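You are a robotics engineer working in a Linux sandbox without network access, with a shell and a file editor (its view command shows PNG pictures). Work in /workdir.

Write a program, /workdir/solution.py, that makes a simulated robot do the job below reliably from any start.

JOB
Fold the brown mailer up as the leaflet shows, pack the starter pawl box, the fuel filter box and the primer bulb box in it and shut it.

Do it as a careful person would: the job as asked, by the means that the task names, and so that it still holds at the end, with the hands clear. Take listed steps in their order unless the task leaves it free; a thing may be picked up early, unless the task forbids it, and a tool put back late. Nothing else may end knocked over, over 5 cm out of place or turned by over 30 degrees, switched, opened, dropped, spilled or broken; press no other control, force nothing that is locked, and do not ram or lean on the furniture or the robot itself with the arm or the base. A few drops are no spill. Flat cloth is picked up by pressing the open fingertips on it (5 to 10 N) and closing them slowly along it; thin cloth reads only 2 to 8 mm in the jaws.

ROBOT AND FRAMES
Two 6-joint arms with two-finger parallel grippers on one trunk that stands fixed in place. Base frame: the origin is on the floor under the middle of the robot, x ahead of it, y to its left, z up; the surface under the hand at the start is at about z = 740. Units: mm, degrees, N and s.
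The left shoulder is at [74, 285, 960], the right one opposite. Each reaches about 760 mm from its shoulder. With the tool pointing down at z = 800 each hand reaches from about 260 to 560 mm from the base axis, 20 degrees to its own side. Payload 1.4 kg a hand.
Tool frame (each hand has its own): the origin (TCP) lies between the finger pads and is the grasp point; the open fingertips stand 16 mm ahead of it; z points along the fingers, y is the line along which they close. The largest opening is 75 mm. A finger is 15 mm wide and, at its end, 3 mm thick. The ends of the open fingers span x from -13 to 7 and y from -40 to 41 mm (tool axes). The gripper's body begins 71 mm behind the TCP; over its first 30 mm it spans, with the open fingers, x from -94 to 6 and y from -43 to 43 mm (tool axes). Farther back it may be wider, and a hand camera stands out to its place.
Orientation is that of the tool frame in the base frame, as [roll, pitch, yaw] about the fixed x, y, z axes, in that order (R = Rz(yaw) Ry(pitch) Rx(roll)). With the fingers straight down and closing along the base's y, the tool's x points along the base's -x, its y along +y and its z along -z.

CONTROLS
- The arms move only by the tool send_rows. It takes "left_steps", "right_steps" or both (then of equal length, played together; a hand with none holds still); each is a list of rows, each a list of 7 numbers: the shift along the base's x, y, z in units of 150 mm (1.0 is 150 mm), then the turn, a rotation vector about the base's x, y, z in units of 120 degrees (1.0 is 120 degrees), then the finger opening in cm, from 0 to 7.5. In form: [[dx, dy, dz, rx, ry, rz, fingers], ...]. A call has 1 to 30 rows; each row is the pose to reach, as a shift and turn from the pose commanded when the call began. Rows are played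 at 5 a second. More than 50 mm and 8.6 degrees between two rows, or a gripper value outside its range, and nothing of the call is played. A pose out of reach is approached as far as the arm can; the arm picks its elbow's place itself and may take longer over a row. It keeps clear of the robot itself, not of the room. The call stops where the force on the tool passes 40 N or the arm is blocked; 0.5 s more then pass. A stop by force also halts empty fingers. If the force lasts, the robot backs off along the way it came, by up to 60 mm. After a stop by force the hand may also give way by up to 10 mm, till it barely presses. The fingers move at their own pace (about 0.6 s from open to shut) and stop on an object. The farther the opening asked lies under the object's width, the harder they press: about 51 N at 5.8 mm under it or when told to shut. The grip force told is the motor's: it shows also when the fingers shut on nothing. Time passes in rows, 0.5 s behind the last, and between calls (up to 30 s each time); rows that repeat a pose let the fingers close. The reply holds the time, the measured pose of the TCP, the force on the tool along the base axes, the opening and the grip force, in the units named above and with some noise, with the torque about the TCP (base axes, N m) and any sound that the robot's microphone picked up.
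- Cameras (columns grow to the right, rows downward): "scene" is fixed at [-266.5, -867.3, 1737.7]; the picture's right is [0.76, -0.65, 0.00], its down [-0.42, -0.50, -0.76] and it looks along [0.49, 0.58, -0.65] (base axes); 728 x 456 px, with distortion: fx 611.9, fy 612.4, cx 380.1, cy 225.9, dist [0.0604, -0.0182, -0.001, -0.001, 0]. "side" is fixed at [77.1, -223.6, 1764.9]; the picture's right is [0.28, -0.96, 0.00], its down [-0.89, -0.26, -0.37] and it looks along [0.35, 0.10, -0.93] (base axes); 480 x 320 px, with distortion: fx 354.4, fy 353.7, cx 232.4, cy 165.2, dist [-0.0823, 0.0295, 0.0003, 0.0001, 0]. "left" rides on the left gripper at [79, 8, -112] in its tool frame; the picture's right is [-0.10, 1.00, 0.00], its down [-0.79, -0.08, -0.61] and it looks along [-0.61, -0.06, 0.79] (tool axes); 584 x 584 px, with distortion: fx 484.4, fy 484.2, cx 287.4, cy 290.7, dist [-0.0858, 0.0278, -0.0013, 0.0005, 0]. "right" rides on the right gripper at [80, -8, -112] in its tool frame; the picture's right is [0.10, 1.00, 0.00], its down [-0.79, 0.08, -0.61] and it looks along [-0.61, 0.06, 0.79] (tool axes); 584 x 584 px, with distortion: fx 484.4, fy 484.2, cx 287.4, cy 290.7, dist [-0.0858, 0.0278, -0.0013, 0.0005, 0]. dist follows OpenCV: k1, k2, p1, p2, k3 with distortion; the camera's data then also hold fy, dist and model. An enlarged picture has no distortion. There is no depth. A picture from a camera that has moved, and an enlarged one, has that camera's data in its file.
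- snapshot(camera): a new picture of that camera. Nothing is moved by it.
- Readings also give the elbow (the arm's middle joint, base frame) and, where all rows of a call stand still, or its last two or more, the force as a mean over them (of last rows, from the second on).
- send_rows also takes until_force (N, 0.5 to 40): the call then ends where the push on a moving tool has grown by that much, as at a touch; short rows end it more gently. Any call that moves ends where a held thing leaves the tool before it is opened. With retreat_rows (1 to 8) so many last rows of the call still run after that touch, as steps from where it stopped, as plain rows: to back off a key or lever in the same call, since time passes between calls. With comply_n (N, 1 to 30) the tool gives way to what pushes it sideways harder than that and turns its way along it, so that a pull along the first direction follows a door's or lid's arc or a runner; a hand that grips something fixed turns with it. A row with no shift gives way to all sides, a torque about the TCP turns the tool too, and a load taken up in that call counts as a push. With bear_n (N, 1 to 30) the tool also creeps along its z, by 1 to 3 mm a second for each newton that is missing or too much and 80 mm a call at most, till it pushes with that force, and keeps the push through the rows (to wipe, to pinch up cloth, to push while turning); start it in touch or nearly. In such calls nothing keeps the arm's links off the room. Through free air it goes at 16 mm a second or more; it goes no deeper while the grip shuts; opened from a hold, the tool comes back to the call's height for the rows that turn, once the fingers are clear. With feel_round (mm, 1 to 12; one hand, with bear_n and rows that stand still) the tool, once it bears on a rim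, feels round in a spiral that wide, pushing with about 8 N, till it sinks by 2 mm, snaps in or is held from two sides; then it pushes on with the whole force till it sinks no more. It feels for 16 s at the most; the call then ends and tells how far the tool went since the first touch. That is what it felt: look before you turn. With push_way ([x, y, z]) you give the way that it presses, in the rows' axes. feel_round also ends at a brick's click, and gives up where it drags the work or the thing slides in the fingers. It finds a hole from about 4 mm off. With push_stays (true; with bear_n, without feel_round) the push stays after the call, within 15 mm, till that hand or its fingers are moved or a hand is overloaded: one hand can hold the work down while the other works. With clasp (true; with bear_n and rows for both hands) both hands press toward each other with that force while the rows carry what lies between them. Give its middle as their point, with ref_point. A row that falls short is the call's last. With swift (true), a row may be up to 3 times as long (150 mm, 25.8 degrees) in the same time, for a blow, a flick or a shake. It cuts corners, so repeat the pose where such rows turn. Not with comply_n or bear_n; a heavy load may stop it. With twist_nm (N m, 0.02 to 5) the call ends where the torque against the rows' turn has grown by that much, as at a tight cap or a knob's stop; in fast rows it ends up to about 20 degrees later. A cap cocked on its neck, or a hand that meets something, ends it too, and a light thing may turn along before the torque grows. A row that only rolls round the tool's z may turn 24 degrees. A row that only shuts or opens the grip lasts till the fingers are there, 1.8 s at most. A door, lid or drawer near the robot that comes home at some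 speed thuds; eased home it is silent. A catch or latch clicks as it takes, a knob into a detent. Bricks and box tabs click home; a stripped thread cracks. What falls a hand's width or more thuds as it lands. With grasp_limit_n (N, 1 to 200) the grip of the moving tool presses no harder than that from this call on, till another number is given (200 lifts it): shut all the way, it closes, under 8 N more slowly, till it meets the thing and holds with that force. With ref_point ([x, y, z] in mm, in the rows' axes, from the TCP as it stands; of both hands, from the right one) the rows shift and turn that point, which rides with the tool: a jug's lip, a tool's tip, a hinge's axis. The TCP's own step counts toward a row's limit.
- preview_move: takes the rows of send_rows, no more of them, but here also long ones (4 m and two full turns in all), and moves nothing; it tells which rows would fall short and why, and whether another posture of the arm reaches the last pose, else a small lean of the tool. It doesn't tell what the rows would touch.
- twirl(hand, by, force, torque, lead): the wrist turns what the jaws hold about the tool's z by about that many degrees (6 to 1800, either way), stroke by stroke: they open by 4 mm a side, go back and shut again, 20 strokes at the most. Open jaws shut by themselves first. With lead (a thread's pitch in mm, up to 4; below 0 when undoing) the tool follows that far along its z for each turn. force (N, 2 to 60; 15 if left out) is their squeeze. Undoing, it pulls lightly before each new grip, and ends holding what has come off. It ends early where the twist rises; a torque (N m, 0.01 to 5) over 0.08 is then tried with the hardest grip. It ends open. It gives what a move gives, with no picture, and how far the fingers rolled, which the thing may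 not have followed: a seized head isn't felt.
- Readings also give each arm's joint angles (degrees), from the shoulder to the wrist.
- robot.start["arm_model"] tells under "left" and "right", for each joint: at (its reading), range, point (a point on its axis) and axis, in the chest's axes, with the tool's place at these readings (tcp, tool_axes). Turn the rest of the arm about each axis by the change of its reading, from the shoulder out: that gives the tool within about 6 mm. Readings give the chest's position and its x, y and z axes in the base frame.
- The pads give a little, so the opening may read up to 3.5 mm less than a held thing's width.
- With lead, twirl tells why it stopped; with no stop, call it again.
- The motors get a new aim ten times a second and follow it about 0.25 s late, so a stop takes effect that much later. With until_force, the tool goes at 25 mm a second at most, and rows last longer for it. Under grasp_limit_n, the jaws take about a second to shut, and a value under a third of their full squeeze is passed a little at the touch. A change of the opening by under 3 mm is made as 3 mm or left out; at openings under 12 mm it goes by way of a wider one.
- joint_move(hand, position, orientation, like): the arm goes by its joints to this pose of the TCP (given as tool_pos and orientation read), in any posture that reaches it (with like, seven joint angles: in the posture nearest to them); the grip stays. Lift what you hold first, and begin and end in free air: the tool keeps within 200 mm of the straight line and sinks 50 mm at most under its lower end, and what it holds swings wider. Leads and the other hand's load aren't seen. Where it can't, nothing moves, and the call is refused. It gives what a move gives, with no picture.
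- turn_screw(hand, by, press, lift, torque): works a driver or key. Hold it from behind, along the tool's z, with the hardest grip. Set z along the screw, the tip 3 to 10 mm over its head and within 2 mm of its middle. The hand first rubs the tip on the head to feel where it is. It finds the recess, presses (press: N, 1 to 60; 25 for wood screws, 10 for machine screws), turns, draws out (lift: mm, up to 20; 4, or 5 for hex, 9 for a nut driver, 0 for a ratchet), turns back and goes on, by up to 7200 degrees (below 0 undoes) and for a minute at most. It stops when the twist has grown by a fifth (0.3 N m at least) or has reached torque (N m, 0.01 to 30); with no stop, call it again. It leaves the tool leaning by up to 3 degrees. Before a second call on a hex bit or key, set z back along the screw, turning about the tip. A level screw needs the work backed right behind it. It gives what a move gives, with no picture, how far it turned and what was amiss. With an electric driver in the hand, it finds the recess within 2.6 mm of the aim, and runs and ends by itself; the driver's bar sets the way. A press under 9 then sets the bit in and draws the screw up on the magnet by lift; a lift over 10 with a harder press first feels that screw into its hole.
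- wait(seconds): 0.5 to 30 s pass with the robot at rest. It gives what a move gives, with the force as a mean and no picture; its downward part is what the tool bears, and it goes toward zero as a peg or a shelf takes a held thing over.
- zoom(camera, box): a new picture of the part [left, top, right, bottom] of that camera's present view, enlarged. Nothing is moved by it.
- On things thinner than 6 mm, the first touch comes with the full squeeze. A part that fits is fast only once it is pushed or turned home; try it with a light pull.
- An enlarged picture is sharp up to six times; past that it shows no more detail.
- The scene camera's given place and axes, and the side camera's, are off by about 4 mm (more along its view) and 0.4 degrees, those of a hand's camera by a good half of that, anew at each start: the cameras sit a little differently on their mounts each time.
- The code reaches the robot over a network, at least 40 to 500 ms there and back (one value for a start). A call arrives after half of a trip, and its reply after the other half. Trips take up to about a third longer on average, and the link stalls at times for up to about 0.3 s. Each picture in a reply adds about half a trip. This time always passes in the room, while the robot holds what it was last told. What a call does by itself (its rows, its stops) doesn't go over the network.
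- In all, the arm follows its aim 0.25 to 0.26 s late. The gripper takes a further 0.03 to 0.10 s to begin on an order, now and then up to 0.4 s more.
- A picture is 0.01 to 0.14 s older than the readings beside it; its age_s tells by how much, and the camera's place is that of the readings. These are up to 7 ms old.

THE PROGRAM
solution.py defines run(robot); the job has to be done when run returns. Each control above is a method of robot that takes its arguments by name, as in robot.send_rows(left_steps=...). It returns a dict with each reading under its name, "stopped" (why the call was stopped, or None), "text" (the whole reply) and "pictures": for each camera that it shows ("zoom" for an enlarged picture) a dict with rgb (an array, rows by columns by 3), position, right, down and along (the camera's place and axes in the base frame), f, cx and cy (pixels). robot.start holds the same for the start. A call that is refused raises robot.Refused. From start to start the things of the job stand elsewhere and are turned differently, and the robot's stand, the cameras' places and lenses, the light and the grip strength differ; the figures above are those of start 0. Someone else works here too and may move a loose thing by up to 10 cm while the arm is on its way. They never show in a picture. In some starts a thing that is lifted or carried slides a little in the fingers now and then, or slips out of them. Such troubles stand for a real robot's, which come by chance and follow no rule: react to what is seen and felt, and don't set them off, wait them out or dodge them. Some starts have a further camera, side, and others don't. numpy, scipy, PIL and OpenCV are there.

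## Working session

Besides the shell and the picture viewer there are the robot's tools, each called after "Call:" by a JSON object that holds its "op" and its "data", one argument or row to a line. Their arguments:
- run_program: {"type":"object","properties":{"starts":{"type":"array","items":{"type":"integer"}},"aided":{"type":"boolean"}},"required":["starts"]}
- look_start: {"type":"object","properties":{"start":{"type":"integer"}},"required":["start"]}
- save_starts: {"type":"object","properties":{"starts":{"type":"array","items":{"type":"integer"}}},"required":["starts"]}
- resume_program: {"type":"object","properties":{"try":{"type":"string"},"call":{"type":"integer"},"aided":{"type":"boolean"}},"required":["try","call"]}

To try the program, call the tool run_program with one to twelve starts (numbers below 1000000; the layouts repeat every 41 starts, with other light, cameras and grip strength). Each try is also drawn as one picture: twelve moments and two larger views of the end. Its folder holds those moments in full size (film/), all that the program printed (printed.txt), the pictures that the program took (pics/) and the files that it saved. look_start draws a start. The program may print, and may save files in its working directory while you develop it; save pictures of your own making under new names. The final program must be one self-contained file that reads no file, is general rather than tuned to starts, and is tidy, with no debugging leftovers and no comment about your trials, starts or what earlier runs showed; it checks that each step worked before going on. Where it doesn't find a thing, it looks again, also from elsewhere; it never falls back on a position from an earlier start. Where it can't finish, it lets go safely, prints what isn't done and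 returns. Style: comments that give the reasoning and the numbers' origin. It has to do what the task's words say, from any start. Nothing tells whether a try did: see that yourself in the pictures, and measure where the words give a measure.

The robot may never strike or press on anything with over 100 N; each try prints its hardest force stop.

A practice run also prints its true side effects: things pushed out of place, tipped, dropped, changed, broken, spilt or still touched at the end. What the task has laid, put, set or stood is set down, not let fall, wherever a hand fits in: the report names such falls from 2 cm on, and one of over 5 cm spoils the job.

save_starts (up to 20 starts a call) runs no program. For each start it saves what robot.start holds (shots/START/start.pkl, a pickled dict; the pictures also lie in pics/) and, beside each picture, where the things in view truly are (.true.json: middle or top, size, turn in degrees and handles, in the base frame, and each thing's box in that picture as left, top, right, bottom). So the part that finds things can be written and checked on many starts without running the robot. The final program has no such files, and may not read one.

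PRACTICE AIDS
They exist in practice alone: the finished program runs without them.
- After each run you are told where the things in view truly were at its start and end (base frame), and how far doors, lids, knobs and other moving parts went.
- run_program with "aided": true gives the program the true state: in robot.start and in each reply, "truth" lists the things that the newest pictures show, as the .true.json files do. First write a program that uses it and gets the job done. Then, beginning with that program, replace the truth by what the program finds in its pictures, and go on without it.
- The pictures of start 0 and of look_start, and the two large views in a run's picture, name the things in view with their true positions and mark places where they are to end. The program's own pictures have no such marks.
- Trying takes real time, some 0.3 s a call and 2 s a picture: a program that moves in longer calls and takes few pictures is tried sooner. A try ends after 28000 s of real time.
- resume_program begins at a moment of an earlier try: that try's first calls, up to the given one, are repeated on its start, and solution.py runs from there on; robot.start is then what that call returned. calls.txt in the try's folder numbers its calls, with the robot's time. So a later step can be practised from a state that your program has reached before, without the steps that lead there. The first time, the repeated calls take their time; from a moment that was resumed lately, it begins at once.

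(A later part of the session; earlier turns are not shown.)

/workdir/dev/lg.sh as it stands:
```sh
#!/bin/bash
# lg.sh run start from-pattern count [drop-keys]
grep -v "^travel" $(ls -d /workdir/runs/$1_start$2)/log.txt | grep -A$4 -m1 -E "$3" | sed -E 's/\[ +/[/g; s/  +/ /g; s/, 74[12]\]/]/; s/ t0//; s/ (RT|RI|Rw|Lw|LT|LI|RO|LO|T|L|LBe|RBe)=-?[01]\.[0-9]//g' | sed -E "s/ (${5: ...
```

```bash
cd /workdir; cat src/h_lid.py src/i_pack.py src/k_run.py
```

```text
    # ------------------------------------------------------------ the lid

    def crimp(self, name, crease, R, path, gap):
        """Lead a flap round with one fingertip while the other finger stays behind the lid, then squeeze to `gap`.

        `path` lists the flap's angle and the force it takes there.
        """
        rig, radius = self.rig, 44
        for angle, force in path:
            rig.move(**{name: Step(crease.polar(radius, angle, 3), R, radius * sind(max(angle, 90)) + 11, crease.turned(0, -force, angle),
                                   np.sign(R[:, 1] @ crease.up))}, speed=14)
            self.note(f'push {angle}', name)
        rig.move(**{name: Step(crease.at(-radius, gap / 2), opening=gap)}, grasp_limit_n=45, pause=4)
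        self.note(f'crimped', name)

    def fold_wing(self, name):
        """Pushed from behind, the lid would give way before the wing; so the first bend is made by turning a pinch."""
        rig, m, s = self.rig, self.mailer, -self.rig.arms[name].side
        wing = "wing" + ("R" if name == "right" else "L")
        crease, R = Crease(m, wing, 178), leaning(m.way(s, 0), 68, m.way(s, 0))

        def pinched(angle, radius=16, **options):
            return Step(crease.polar(radius, angle), turn(cross(crease.out, crease.up), angle) @ R, **options)

        self.travel(name, pinched(0, 70, opening=50))
        rig.move(**{name: pinched(0)})
        rig.move(**{name: Step(opening=0)}, grasp_limit_n=30, pause=3)
        self.note('pinched', name)
        for angle in (35, 70, 100, 75, 50):
            rig.move(**{name: pinched(angle)}, speed=20)
            self.note(f'turn {angle}', name)
        rig.move(**{name: [Step(opening=30), Step(), pinched(50, 72)]})
        self.note('released', name)
        crease = Crease(m, wing, 174)
        rig.move(**{name: Step(crease.at(72, 22), R, 55, finger=np.sign(R[:, 1] @ crease.up))})
        self.crimp(name, crease, R, ((30, 0), (55, 1), (80, 2), (105, 2), (125, 2), (142, 1.5)), 14)
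        rig.move(**{name: Step(crease.at(-44, 33), opening=OPEN)}, pause=1)
        self.note('opened', name)
        rig.move(**{name: Step(crease.at(-44, 33) - 100 * R[:, 2])})
        m.angles[wing] = 90


    def tuck_crease(self, lid, aside=0.0):
        m = self.mailer
        return Crease(Mailer(m.x, m.y, m.yaw, m.angles | {"lid": lid, "back": 90}), "tuck", aside)

    def lid_axes(self, name, angle, lean=28):
        """Tool axes with the jaws along v, turned by `angle` from upright as the lid turns, and leaning a little aside."""
        m, s = self.mailer, -self.rig.arms[name].side
        return turn(m.way(1, 0), angle) @ leaning(m.way(s, 0), lean, m.way(s, 0))

    def fold_tuck(self, name):
        rig, m = self.rig, self.mailer

        def crease(lid):
            return self.tuck_crease(lid, -30 * rig.arms[name].side)

        R, other = self.lid_axes(name, 0, 42), "left" if name == "right" else "right"
        held = rig.arms[other].pose()[0]
        self.travel(name, Step(crease(-2).polar(30, 0) - 55 * R[:, 2], R, 50))
        rig.move(**{name: Step(crease(-2).polar(30, 0))})
        rig.settle(name)
        rig.move(**{name: Step(opening=0)}, grasp_limit_n=50, pause=3)
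        self.note('pinched', name)
        for angle, lid, bend, back in ((15, 0, 2, 0), (30, 0, 2.5, 0), (50, -3, 2, .7), (70, -11, 1.8, 2), (83, -24, 1.7, 3), (65, -10, .3, 0), (53, -3, 0, 0)):
            pull = crease(lid).way(0, -bend - back)
            rig.move(**{name: Step(crease(lid).polar(30, angle - lid), self.lid_axes(name, angle, 42), push=pull, moment=m.way(bend * 110, 0)),
                        other: Step(push=-(9 + back) * UP - pull)}, speed=18)
            self.note(f'turn {angle}', name, other)
        m.x, m.y = m.at(0, (rig.arms[other].pose()[0] - held) @ m.way(0, 1))[:2]
        rig.move(**{name: [Step(opening=30), Step(), Step(crease(-3).polar(80, 56))]})
        m.angles["tuck"] = 55
        self.note('released', name)

    def hook(self, name, lid, tuck, radius, hand, bend, shut):
        """The step that has one fingertip on the tuck and the other on the lid. `bend` and `shut` are the creases' moments."""
        crease, R = self.tuck_crease(lid), self.lid_axes(name, hand)
        front = np.sign(R[:, 1] @ crease.up)
        across, tip = front * R[:, 1], crease.polar(radius, tuck, MID)
        gap = (tip - crease.at(0, 0)) @ crease.up / (across @ crease.up)
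        lever = 110 + (tip - gap * across - crease.origin) @ crease.out
        on_tuck = crease.turned(0, -bend / radius, tuck)
        on_lid = max(0, shut - bend * (1 + 110 * cosd(tuck) / radius)) / lever * crease.up if shut else np.zeros(3)
        return Step(tip - 6 * R[:, 0], R, min(OPEN, gap) if shut else OPEN, on_tuck + on_lid, front, cross(gap / 2 * across, on_tuck - on_lid))

    def catch_tuck(self, name):
        rig, crease, R = self.rig, self.tuck_crease(0), self.lid_axes(name, 0)
        rig.move(**{name: Step(crease.at(48, 28), R, OPEN, finger=np.sign(R[:, 1] @ crease.up))})
        for lid, tuck, bend in ((-3.5, 54, 10), (1, 68, 70), (4, 82, 125), (4, 96, 170), (1, 110, 195)):
            rig.move(**{name: self.hook(name, lid, tuck, 43, 0, bend, 0)}, speed=14)
            self.note(f'push {tuck}', name)
        rig.move(**{name: self.hook(name, 5, 116, 44, 0, 195, 110)}, speed=14, grasp_limit_n=200, pause=1)
        self.note('hooked', name)

    def close_lid(self, name):
        rig, m = self.rig, self.mailer
        steps = [self.hook(name, lid, tuck, radius, hand, 170, shut) for lid, tuck, radius, hand, shut in (
            (14, 114, 43, 0, 280), (24, 114, 42, 0, 370), (34, 114, 41, 0, 380), (45, 114, 39, 4, 360), (56, 114, 38, 14, 330), (67, 114, 35, 23, 300), (76, 112, 32, 28, 280))]
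        crease = Crease(m, "lid")
        upper = -np.sign(self.lid_axes(name, 0)[:, 1] @ crease.up)
        for lid, hand, gap in ((78, 14, 54), (80, 0, 62), (82, -8, 75)):
            R = self.lid_axes(name, hand)
            steps.append(Step(crease.polar(66, lid, MID) - 6 * R[:, 0], R, gap, crease.turned(0, -4, lid), upper))
        rig.lead(name, steps, speed=14)
        for force in (6, 14):
            rig.move(**{name: Step(crease.polar(66, 90, MID) - 6 * R[:, 0], push=-force * UP, finger=upper)}, speed=12)
            self.note(f'press {force}', name)
        self.lift_off(name)


    # ------------------------------------------------------------ the boxes

    def seek_box(self, key):
        """Look for a box from above where it was last known, and failing that all over the bench."""
        found = None
        if key in self.boxes:
            target = self.boxes[key].centre
            name = "left" if target[1] > 0 else "right"
            side = self.rig.arms[name].side
            out = (target - mount_point(side)) * [1, 1, 0]
            camera = target - (np.linalg.norm(out) - np.clip(np.linalg.norm(out) - 120, 170, 330)) * unit(out) + 370 * UP
            step = sighting(side, camera, target, 20, -unit(out))
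            self.park(partner(name))
            if self.ease(name, [(step.P, step.R)]) > 2:
                self.travel(name, step, pause=1)
                found = find_box([self.hand_view(name)], key)
        if found is None:
            self.park(*HANDS)
            found = find_box(self.look_round(), key)
        if found is None:
            raise Trouble(f"the {key} was not found")
        self.boxes[key] = found

    def grip_ease(self, name, key, box, grip):
        """How easily a hand takes the box, lying so, in this grip; nothing if it would touch something else."""
        arm, (P, R) = self.rig.arms[name], box.grip(*grip)
        ease = self.ease(name, [(P, R), (P + 55 * UP, R)])
        if ease > 0:
            centres, radii = arm_balls(arm.side, inverse(arm.side, P, R), box.size[1] + 26)
            room = self.off_things(centres)
            for other in self.boxes.keys() - {key}:
                room = np.minimum(room, cKDTree(self.boxes[other].points()).query(centres)[0])
            ease = min(ease, 3 * (room - radii).min())
        return ease

    def packing_grip(self, key, box):
        """The best hand and grip for packing, and its ease. The hand has to lean 37 degrees to stay clear of the lid."""
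        return max(((name, (37, end, 0), self.grip_ease(name, key, box, (37, end, 0))) for name in HANDS for end in (1, -1)),
                   key=lambda c: min(c[2], 12) + (c[0] == ("left" if SLOTS[key][0] < 0 else "right")))

    def shifting_grip(self, key, box):
        """A hand and grip that take the box to a berth out of the mailer's way, where it lies well for packing."""
        others = cKDTree(np.vstack([self.boxes[other].points() for other in self.boxes.keys() - {key}] + [np.zeros(3)]))
        grips = [(pitch, end, roll) for roll in (0, 12, -12, 22, -22, 30, -30) for pitch in (20, 0, 37, -15) for end in (1, -1)]
        for name in HANDS if box.centre[1] > -40 else HANDS[::-1]:
            side, berths = self.rig.arms[name].side, []
            for radius, swing, turned in np.mgrid[330:620:30, -12:85:6, -40:41:20].reshape(3, -1).T:
                berth = Box(*(mount_point(side) + radius * heading(side * swing))[:2], side * swing + turned, box.size)
                points = berth.points()
                room = min(Chart.read(self.needed, points).min() + 15, Chart.read(self.bench.inland, points).min(),
                           Chart.read(self.bench.free, points).min() - 15, others.query(points)[0].min() - 10)
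                if room > 32:
                    ease = self.grip_ease(name, key, berth, (37, -1, 0))
                    berths.append((np.linalg.norm(berth.centre - box.centre) / 25 - min(ease, 22) - min(room, 70) / 3 + 50 * (ease < 10), berth))
            for least in (10, 4):
                usable = [grip for grip in grips if self.grip_ease(name, key, box, grip) > least]
                for _, berth in sorted(berths, key=lambda b: b[0])[:20] if usable else ():
                    for pitch, end, roll in usable:
                        for there in (end, -end):
                            if self.grip_ease(name, key, berth, (pitch, there, roll)) > least:
                                return name, (pitch, end, roll), berth, (pitch, there, roll)
        raise Trouble(f"the {key} is out of reach")

    def take(self, key, choose):
        """Pick a box up with the hand and grip that `choose` gives. Tells that choice, or None if it has to be made anew."""
        rig, box = self.rig, self.boxes[key]
        choice = name, grip, *_ = choose(key, box)
        arm, (P, R) = rig.arms[name], box.grip(*grip)
        self.park(partner(name))
        self.travel(name, Step(P + 55 * UP, R, min(OPEN, box.size[1] + 26)), pause=1)
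        seen = find_box([self.hand_view(name)], key)
        if seen is None:
            self.seek_box(key)
            return None
        turned = wrap(seen.yaw - box.yaw, 180)
        seen = self.boxes[key] = Box(*seen.centre[:2], box.yaw + turned, seen.size)
        self.log('box', key, name, grip, box.centre, box.yaw, 'seen', seen.centre - box.centre, turned, seen.size)
        if np.linalg.norm(seen.centre - box.centre) > 15 or abs(turned) > 12 or any(seen.size != box.size):
            return None
        P, R = seen.grip(*grip)
        rig.move(**{name: Step(P + 25 * UP, R)})
        rig.settle(name)
        rig.move(**{name: Step(P)}, speed=12)
        rig.move(**{name: Step(opening=0)}, grasp_limit_n=12, pause=4)
        self.note(f'gripped {arm.gap}', name)
        if not -4.5 < arm.gap - box.size[1] < 6:
            rig.move(**{name: [Step(opening=OPEN), Step(), Step(P + 55 * UP)]})
            self.seek_box(key)
            return None
        arm.holding = key, self.boxes.pop(key), grip
        rig.move(**{name: Step(P + 25 * UP)}, speed=12)
        return choice

    def still_holds(self, name):
        """Whether the box is still between the fingers; if not, it is looked for."""
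        arm = self.rig.arms[name]
        key, box, _ = arm.holding
        if arm.gap > 12:
            return True
        self.log('slipped', key, arm.pose()[0])
        arm.holding, P = None, arm.pose()[0]
        self.rig.move(**{name: Step(P + 40 * UP)})
        self.park(name)
        self.boxes[key] = Box(*P[:2], box.yaw, box.size)
        if not self.in_mailer(key):
            self.seek_box(key)
        return False

    def release(self, name, P):
        """Lower the box until it stands, and open the fingers a little."""
        rig, arm = self.rig, self.rig.arms[name]
        rig.settle(name)
        rig.move(**{name: [Step(P + 4 * UP), Step(P, push=-2 * UP)]}, speed=10, pause=1)
        self.note('down', name)
        if not self.still_holds(name):
            return False
        rig.move(**{name: Step(P, opening=arm.gap + 9)}, pause=2)
        arm.holding = None
        return True

    def set_down(self, name, berth, grip):
        key, (P, R) = self.rig.arms[name].holding[0], berth.grip(*grip)
        self.travel(name, Step(P + 25 * UP, R))
        if self.still_holds(name) and self.release(name, P):
            self.boxes[key] = berth
            self.rig.move(**{name: [Step(opening=min(OPEN, berth.size[1] + 24)), Step(P + 55 * UP)]})

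    def shift(self, key):
        choice = self.take(key, self.shifting_grip)
        if choice:
            self.log('berth', choice[2].centre, choice[2].yaw)
            self.set_down(choice[0], *choice[2:])

    def clear_boxes(self):
        """Move the boxes out of the way of the blank and the hands."""
        for _ in range(12):
            in_the_way = [key for key, box in self.boxes.items() if Chart.read(self.needed, box.points()).min() < 8]
            if not in_the_way:
                return self.park(*HANDS)
            self.shift(max(in_the_way, key=lambda key: abs(self.boxes[key].centre[1])))
        raise Trouble("the boxes could not be cleared away")

    def lay_in(self, name, key):
        rig, m, arm = self.rig, self.mailer, self.rig.arms[name]
        (aside, tilt), size = SLOTS[key], arm.holding[1].size
        box = Box(*m.at(aside, 10)[:2], m.yaw - 90, size, BENCH + THICK)
        P, R = box.grip(37, 1)
        lean = turn(m.way(0, -1), tilt)
        P, R = box.centre + lean @ (P - box.centre) + abs(sind(tilt)) * size[1] / 2 * UP, lean @ R
        above = P + m.way(-.2 * aside, -10, 80)
        beside = m.at(-arm.side * 190, -20, above[2] - BENCH)
        self.travel(name, Step(beside - 50 * UP, R))
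        if not self.still_holds(name):
            return
        rig.move(**{name: [Step(beside), Step(above), Step(P + m.way(-.1 * aside, -3, 25))]}, speed=25)
        self.note('in', name)
        if self.still_holds(name) and self.release(name, P):
            rig.move(**{name: [Step(P + m.way(0, -6, 28)), Step(above + 20 * UP)]})
            self.boxes[key] = box
            self.park(name)
            if not self.in_mailer(key):
                self.seek_box(key)

    def in_mailer(self, key):
        """Whether the parked hands see the box down between the walls. If so, it counts as packed."""
        for name in HANDS:
            for _, place, _ in colour_patches(self.hand_view(name), PARTS[key][0], 100):
                u, v, _ = self.mailer.local(place)
                self.log('in_mailer', key, name, self.mailer.local(place))
                if abs(u) < 88 and abs(v) < 55:
                    del self.boxes[key]
                    return True
        return False

    def pack(self, key):
        for _ in range(8):
            if key not in self.boxes:
                return
            if self.packing_grip(key, self.boxes[key])[2] < 6:
                self.shift(key)
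            elif choice := self.take(key, self.packing_grip):
                self.lay_in(choice[0], key)
        raise Trouble(f"the {key} could not be packed")

    # ------------------------------------------------------------ the leaflet's steps, each begun from what is seen

    def expect(self, flap, least, most=180):
        if not least <= self.mailer.angles[flap] <= most:
            raise Trouble(f"the {flap} flap stands at {self.mailer.angles[flap]:.0f} degrees")

    def look(self):
        self.park(*HANDS)
        return self.observe(*self.flaps)

    def prepare(self):
        self.take_stock()
        self.plan()

    def stand_walls(self):
        self.flaps = "front", "back", "lid"
        if self.mailer.angles["front"] < 20:
            self.lay_across()
        elif self.wall_ease(self.mailer) < 4:
            self.carry(self.route(self.mailer, self.stage)[0])
            self.look()
        for wall, action in (("front", self.raise_front), ("back", self.raise_back)):
            if self.mailer.angles[wall] < 50:
                action()
                self.look()
                self.expect(wall, 50)
        self.squeeze_walls()
        self.look()
        self.expect("front", 68)
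        self.expect("back", 68)

    def bring_round(self):
        for _ in range(5):
            off = self.station.place() - self.mailer.place()
            if np.hypot(*off[:2]) < 12 and abs(wrap(off[2])) < 4:
                return
            self.carry(self.route(self.mailer, self.station)[0])
            self.look()
        raise Trouble("the mailer could not be turned to the robot")

    def free_wall(self, name, opening=OPEN):
        self.let_go(name, opening)
        self.mailer.angles["front"] = 84

    def fold_ears(self, name):
        ears = {wall: wall + "ear" + TAGS[name] for wall in ("back", "front")}
        self.flaps = "front", "back", "lid", *ears.values()
        self.bring_round()
        self.hold_wall(partner(name))
        for wall, ear in ears.items():
            if self.mailer.angles[ear] < 60:
                self.fold_ear(name, wall)
        self.park(name)
        self.free_wall(partner(name))
        self.look()
        for ear in ears.values():
            self.expect(ear, 50)

    def fold_side(self, name):
        other, (outer, top, inner) = partner(name), (part + TAGS[name] for part in ("outer", "top", "inner"))
        first = self.mailer.angles["inner" + TAGS[other]] < 70
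        self.flaps = "front", "back", "lid", outer, top, inner
        self.bring_round()
        if self.mailer.angles[outer] < 30:
            self.hold_wall(other)
            self.raise_side(name)
            self.park(name)
            self.free_wall(other)
            self.look()
            self.expect(outer, 30)
        if first:
            self.hold_wall(name)
            self.hold_lid(other)
            self.let_go(name)
        else:
            self.hold_wall(other)
        self.roll_side(name)
        clicks = self.lock_side(name)
        self.log('clicks', clicks)
        self.park(name)
        self.let_go(other, 40)
        self.look()
        self.expect(outer, 80)
        self.mailer.angles.update({outer: 90, top: 90, inner: 90})

    def fill(self, key):
        self.flaps = "back", "lid"
        self.bring_round()
        self.pack(key)

    def bend_wing(self, name):
        wing = "wing" + TAGS[name]
        self.flaps = "lid", wing
        self.bring_round()
        self.hold_wall(partner(name))
        self.fold_wing(name)
        self.park(name)
        self.let_go(partner(name), 40)
        self.look()
        self.expect(wing, 75)

    def shut(self):
        self.flaps = "back", "lid", "tuck"
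        self.bring_round()
        self.hold_wall("right", True)
        self.fold_tuck("left")
        self.catch_tuck("left")
        self.let_go("right", 30)
        self.park("right")
        self.close_lid("left")
        self.look()
        self.expect("lid", 80)

    def recover(self):
        """After a mishap: let go of the card, put a held box back, get both hands clear and see how things stand."""
        for name, arm in self.rig.arms.items():
            if arm.holding and self.still_holds(name):
                self.rig.move(**{name: Step(arm.step.P * [1, 1, 0] + (BENCH + 90) * UP)})
                self.set_down(name, *arm.holding[1:])
            elif arm.step is not None and np.linalg.norm(arm.step.P - self.rest(name).P) > 30:
                P, R = arm.pose()
                self.rig.move(**{name: Step(P, R)})
                out = next((P - far * R[:, 2] for far in (70, 40) if self.ease(name, [(P - far * R[:, 2], R)]) > -2), P + 40 * UP)
                self.rig.move(**{name: [Step(opening=min(OPEN, arm.gap + 22 * (arm.gap > 2))), Step(), Step(out)]})
        if self.bench is not None:
            self.look()

    def stages(self):
        return [("finding the mailer and the boxes", self.prepare),
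                ("raising the front and back walls", self.stand_walls),
                *((f"folding in the {name} ears", partial(self.fold_ears, name)) for name in HANDS),
                *((f"folding the {name} side wall", partial(self.fold_side, name)) for name in HANDS[::-1]),
                *((f"packing the {key}", partial(self.fill, key)) for key in PARTS),
                *((f"bending the lid's {name} wing", partial(self.bend_wing, name)) for name in HANDS[::-1]),
                ("shutting the lid", self.shut)]

    def attempt(self, what, stage, tries=4):
        for k in range(tries):
            try:
                if k:
                    self.recover()
                stage()
                return True
            except Trouble as trouble:
                print(f"While {what}: {trouble}.")
        return False


def run(robot):
    job = Job(robot)
    stages = job.stages()
    for k, (what, stage) in enumerate(stages):
        if not job.attempt(what, stage):
            job.attempt("letting go", job.recover, 2)
            print("Not done:", "; ".join(what for what, _ in stages[k:]))
            return
    print("The mailer is folded, packed and shut.")
```

```bash
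cd /workdir; cat /tmp/e.py; dev/lg.sh 084 44 "." 60 "" 170 | grep -E "max|dwell|later|CHECK"
```

```text
def experiment(robot,j,g,m):
    ROBOT[0]=robot; robot.snapshot(camera='side')
    near,far,c,b=j.wall_creases(m,20,20); K={near:c,far:b}
    for n,k in K.items(): j.travel(n,Step(k.at(90,45),k.leaning(55),0))
    g.move(**{n:Step(k.polar(48,42,12)) for n,k in K.items()})
    def go(path,speed=12):
        g.move(**{n:[Step(k.polar(48,a,TOUCH),k.leaning(np.interp(a,[70,130],[55,70])),push=k.turned(0,-f,a)) for a,f in path] for n,k in K.items()},speed=speed)
    for dwell in (0,0,15,0,0,30,0):
        go(((70,1),(100,3),(130,5),(142,8),(150,13))); say(j,'max')
        if dwell: g.take(robot.wait(seconds=dwell))
        go(((145,5),(120,3),(95,1),(65,0)),14); say(j,f'dwell {dwell}')
    g.take(robot.wait(seconds=30)); say(j,'later')
    g.take(robot.wait(seconds=30)); say(j,'later')
max M[400, -48] 0.0 F=141.5 B=140.5 RFe=-7.6 RBe=-6.1 LFe=-7.4 LBe=-6.0
dwell 0 M[398, -48] 0.0 F=82.8 B=79.3 RFe=-0.9 LFe=-0.9
max M[398, -49] 0.0 F=141.5 B=140.3 RFe=-7.4 RBe=-6.1 LFe=-7.3 LBe=-5.9
dwell 0 M[396, -48] 0.0 F=83.2 B=80.1 RFe=-0.9 LFe=-0.9
max M[397, -49] 0.0 F=141.7 B=140.4 RFe=-8.2 RBe=-6.7 LFe=-8.1 LBe=-6.6
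dwell 15 M[395, -49] 0.0 F=88.8 B=87.1 RFe=-13.6 RBe=-11.5 LFe=-13.6 LBe=-11.5
max M[395, -49] 0.0 F=146.1 B=144.6 RFe=-20.2 RBe=-17.6 LFe=-20.2 LBe=-17.6
dwell 0 M[393, -48] 0.0 F=88.8 B=87.1 RFe=-13.8 RBe=-11.5 LFe=-13.7 LBe=-11.5
max M[393, -48] 0.0 F=146.0 B=144.9 RFe=-20.2 RBe=-17.9 LFe=-20.2 LBe=-17.9
dwell 0 M[392, -47] 1.0 F=88.8 B=87.1 RFe=-13.7 RBe=-11.8 LFe=-13.6 LBe=-11.8
max M[392, -49] 0.0 F=146.2 B=144.9 RFe=-20.2 RBe=-17.8 LFe=-20.2 LBe=-17.8
dwell 30 M[390, -47] 1.0 F=89.6 B=87.9 RFe=-16.3 RBe=-13.1 LFe=-16.4 LBe=-13.1
max M[390, -49] 0.0 F=146.7 B=145.0 RFe=-22.2 RBe=-18.9 LFe=-22.3
dwell 0 M[388, -47] 1.0 F=89.6 B=87.9 RFe=-16.4 RBe=-13.2 LFe=-16.5 LBe=-13.2
later M[388, -47] 1.0 F=89.6 B=87.9 RFe=-16.4 RBe=-13.2 LFe=-16.5 LBe=-13.2
later M[388, -47] 1.0 F=89.6 B=87.9 RFe=-16.4 RBe=-13.2 LFe=-16.5 LBe=-13.2
```

```bash
cd /workdir; cp -r src bak/src_$(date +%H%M); cat dev/dry.py; cat dev/load.py; grep -h "^pinched l\|^pinched r" runs/083_start4[148]/log.txt | cut -c1-110 | head -8; grep -h -A8 "^low" runs/083_start44/log.txt | cut -c1-200 | head -12
```

```text
# dry.py run-prefix : plays solution.py on a kinematic stand-in, from the last reply of that run
import sys,pickle,glob,os,runpy,numpy as np,copy
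from scipy.spatial.transform import Rotation
os.makedirs('/tmp/dry',exist_ok=True); d=sorted(glob.glob(f'/workdir/runs/{sys.argv[1]}*'))[0]
L=pickle.load(open(d+'/rec.pkl','rb')); os.chdir('/tmp/dry'); open('log.txt','w')
G=runpy.run_path('/workdir/solution.py')
last=[r for n,k,r in L if 'left_tool_pos' in r][-1]
clock0=None
if 'STATE' in G:
    tag=[f for f in glob.glob(d+'/state_*.txt') if open(f).read()==G['STATE']][0].split('state_')[1][:-4]
    n=int([l for l in open(d+'/log.txt') if l.startswith('CHECKPOINT '+tag+' ')][0].split()[-1]); last=[r for _,k,r in L[:n+1] if 'left_tool_pos' in r][-1]
pics={}
for n,k,r in L: pics.update(r.get('pictures',{}))
base=pickle.load(open('/workdir/shots/2/start.pkl','rb'))['pictures']
class Fake:
    class Refused(Exception): pass
    def __init__(s):
        s.r=dict(last,stopped=None,text='',pictures={**base,**pics,'zoom':base['scene']}); s.start=s.r; s.n=0; s.t0=s.r['clock']
        s.cmd={}
        if 'STATE' in G:
            j=G['restore'](s,G['STATE'])
            for n,a in j.rig.arms.items():
                P,R=G['chain'](a.side,a.aim)[:2]; s.cmd[n]=(P-16*R[:,2],R)
    def out(s,dt):
        s.r=dict(s.r,clock=s.r['clock']+dt); s.n+=1
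        for n,(P,R) in s.cmd.items(): s.r[n+'_tool_pos']=list(P); s.r[n+'_orientation']=list(Rotation.from_matrix(R).as_euler('xyz',degrees=True))
        return dict(s.r)
    def joint_move(s,hand,position,orientation,like=None):
        s.cmd[hand]=np.array(position),Rotation.from_euler('xyz',orientation,degrees=True).as_matrix(); return s.out(3)
    def send_rows(s,**k):
        for n in('left','right'):
            if n+'_steps' in k:
                rows=k[n+'_steps']; r=np.array(rows[-1]); P,R=s.cmd[n]; s.cmd[n]=P+150*r[:3],Rotation.from_rotvec(np.radians(120*r[3:6])).as_matrix()@R; s.r[n+'_opening']=r[6]*10
        return s.out(.8+.2*len(rows))
    def wait(s,seconds): return s.out(seconds+.3)
    def snapshot(s,**k): return s.out(.4)
    zoom=snapshot
f=Fake(); G['run'](f); t=open('log.txt').read()
print(t if len(sys.argv)>2 else '\n'.join(l for l in t.split('\n') if ' miss [' not in l)); print('calls',f.n,'time',round(f.r['clock']-f.t0))
import glob,os,builtins
exec(compile(''.join(open(_f).read() for _f in sorted(glob.glob('/workdir/src/*.py'))+['/workdir/dev/harness.py']),'all','exec'))
print=builtins.print
def load_job(prefix,tag):
    d=sorted(glob.glob(f'/workdir/runs/{prefix}*'))[0]; L=pickle.load(open(d+'/rec.pkl','rb'))
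    n=int([l for l in open(d+'/log.txt') if l.startswith('CHECKPOINT '+tag+' ')][0].split()[-1])
    class R: start=[r for _,k,r in L[:n+1] if 'left_tool_pos' in r][-1]
    return restore(R,open(f'{d}/state_{tag}.txt').read())
def chart_picture(j,extra=()):
    b=j.bench; im=np.zeros((*b.inland.shape,3),np.uint8); im[b.inland>0]=(120,120,0); im[b.free==0]=(255,255,255)
    for cells,col in extra: im[cells]=im[cells]//2+np.array(col,np.uint8)//2
    im[Chart.draw(j.mailer.faces())]=(60,120,180)
    for k,x in j.boxes.items(): im[Chart.draw(x.faces())]={YELLOW:(0,255,255),BLUE:(255,0,0),GREEN:(0,255,0)}[PARTS[k][0]]
    return im[::-1,::-1].copy()
pinched r [ 63.5 -62.2  33.5] miss [-1.5  1.3  1.5] F[ 0.   0.1 -1.1] o2 M[388, 0, 741] -91.0 t0 F=89.8 B=72.3
pinched l [-65.3 -61.1  32.7] miss [-0.3 -0.2  0.7] F[ 0.   0.  -0.4] o2 M[383, 0, 742] -91.0 t0 F=90.0 B=64.4
pinched l [-66.9 -60.2  31. ] miss [-1.9  0.6 -1. ] F[ 0.1 -0.1 -0. ] o2 M[380, 0, 741] -91.0 t0 F=89.8 B=61.1
pinched l [-63.9 -60.4  31.3] miss [ 1.1  1.5 -0.7] F[ 0.  -0.  -0.7] o2 M[389, -2, 742] -90.0 t0 F=89.9 B=63.
pinched r [ 66.9 -63.8  29.7] miss [ 1.9 -1.4 -2.3] F[0. 0. 0.] o2 M[390, 0, 741] -90.0 t0 F=89.8 B=73.2 L=0.6
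pinched l [-64.6 -61.2  30.5] miss [ 0.4 -0.4 -1.5] F[0. 0. 0.] o2 M[388, 1, 742] -90.0 t0 F=90.0 B=63.6 L=0.5
pinched l [-66.5 -60.2  30.5] miss [-1.5  0.5 -1.5] F[ 0.1 -0.1 -0.2] o2 M[387, 2, 741] -90.0 t0 F=89.9 B=63.7
pinched r [ 67.  -60.5  30.8] miss [ 2.   0.1 -1.2] F[-0.2 -0.  -0.3] o2 M[385, 1, 741] -90.0 t0 F=90.3 B=64.0
low r [ 84.9 -22.8  16.8] miss [-0.4  1.2  1.8] F[-0.   0.1 -0.6] o32 M[386, 2, 741] -90.0 t0 F=82.1 B=81.7 L=6.0 RO=88.7 RT=72.7 RI=86.1 RFe=89.3 RBe=89.2 LBe=78.0
hard G60.0 o8.4 r [ 93.3 -22.5  17.1] miss [-1.   1.5  0.1] F[-0.   0.1 -0.6] o8 M[387, 3, 742] -90.0 t0 F=82.3 B=81.9 L=5.8 RO=90.0 RT=67.1 RI=112.9 RFe=89.6 RBe=89.6 LBe=78.0
pinched G2.7 o9.1 r [ 93.  -23.4  17. ] miss [-1.3  0.6  0. ] F[0.1 0.  0.1] o9 M[387, 3, 742] -90.0 t0 F=82.3 B=82.0 L=5.7 RO=90.1 RT=66.4 RI=113.5 RFe=89.6 RBe=89.6 LBe=78.0
slid r [ 92.3 -25.5   7.8] miss [-2.  -1.5 -2.2] F[ 0.2  0.3 -9.8] o9 M[387, 3, 741] -90.0 t0 F=82.3 B=82.1 L=5.7 RO=90.1 RT=66.7 RI=113.2 RFe=89.6 RBe=89.6 LBe=78.0
released r [ 94.4 -26.5   6.6] miss [ 2.1 -1.1 -1.2] F[-0.1  0.  -0. ] o24 M[387, 3, 742] -90.0 t0 F=82.3 B=82.0 L=5.8 RO=89.6 RT=65.0 RI=108.9 RFe=89.5 RBe=89.5 LBe=78.0
above r [ 90.5 -15.   82.2] miss [ 0.1 -1.5  0.2] F[ 0.3 -0.4  1.3] o0 M[386, 3, 742] -90.0 t0 F=82.2 L=6.7 RO=51.0 RT=42.3 RI=65.6 RFe=86.1 RBe=79.7 LBe=78.0
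pressed r [ 82.  -11.8  74. ] miss [-8.4  1.6  8. ] F[ -0.    1.2 -20.2] o0 M[386, 3, 741] -90.0 t0 F=82.2 L=6.9 RO=57.3 RT=38.7 RI=77.5 RFe=89.8 RBe=93.8 LBe=78.0
clicks 0
travel right -0.0 2 [ 16.5 159. ]
--
low r [ 51.2 -24.8  65.4] miss [-34.1  -0.8  50.4] F[ -1.9   9.3 -24.2] o31 M[399, 3, 741] -88.0 t0 F=92.0 B=87.3 L=1.2 RO=74.4 RT=44.5 RI=71.3 RFe=137.0 RBe=87.7
hard G46.1 o0.0 r [ 61.3 -19.5  65.7] miss [-33.    4.5  48.7] F[ -1.1   7.6 -20.2] o0 M[399, 3, 741] -88.0 t0 F=92.0 B=87.0 L=1.5 RO=74.9 RT=41.3 RI=74.6 RFe=136.4 RBe=87.7
```

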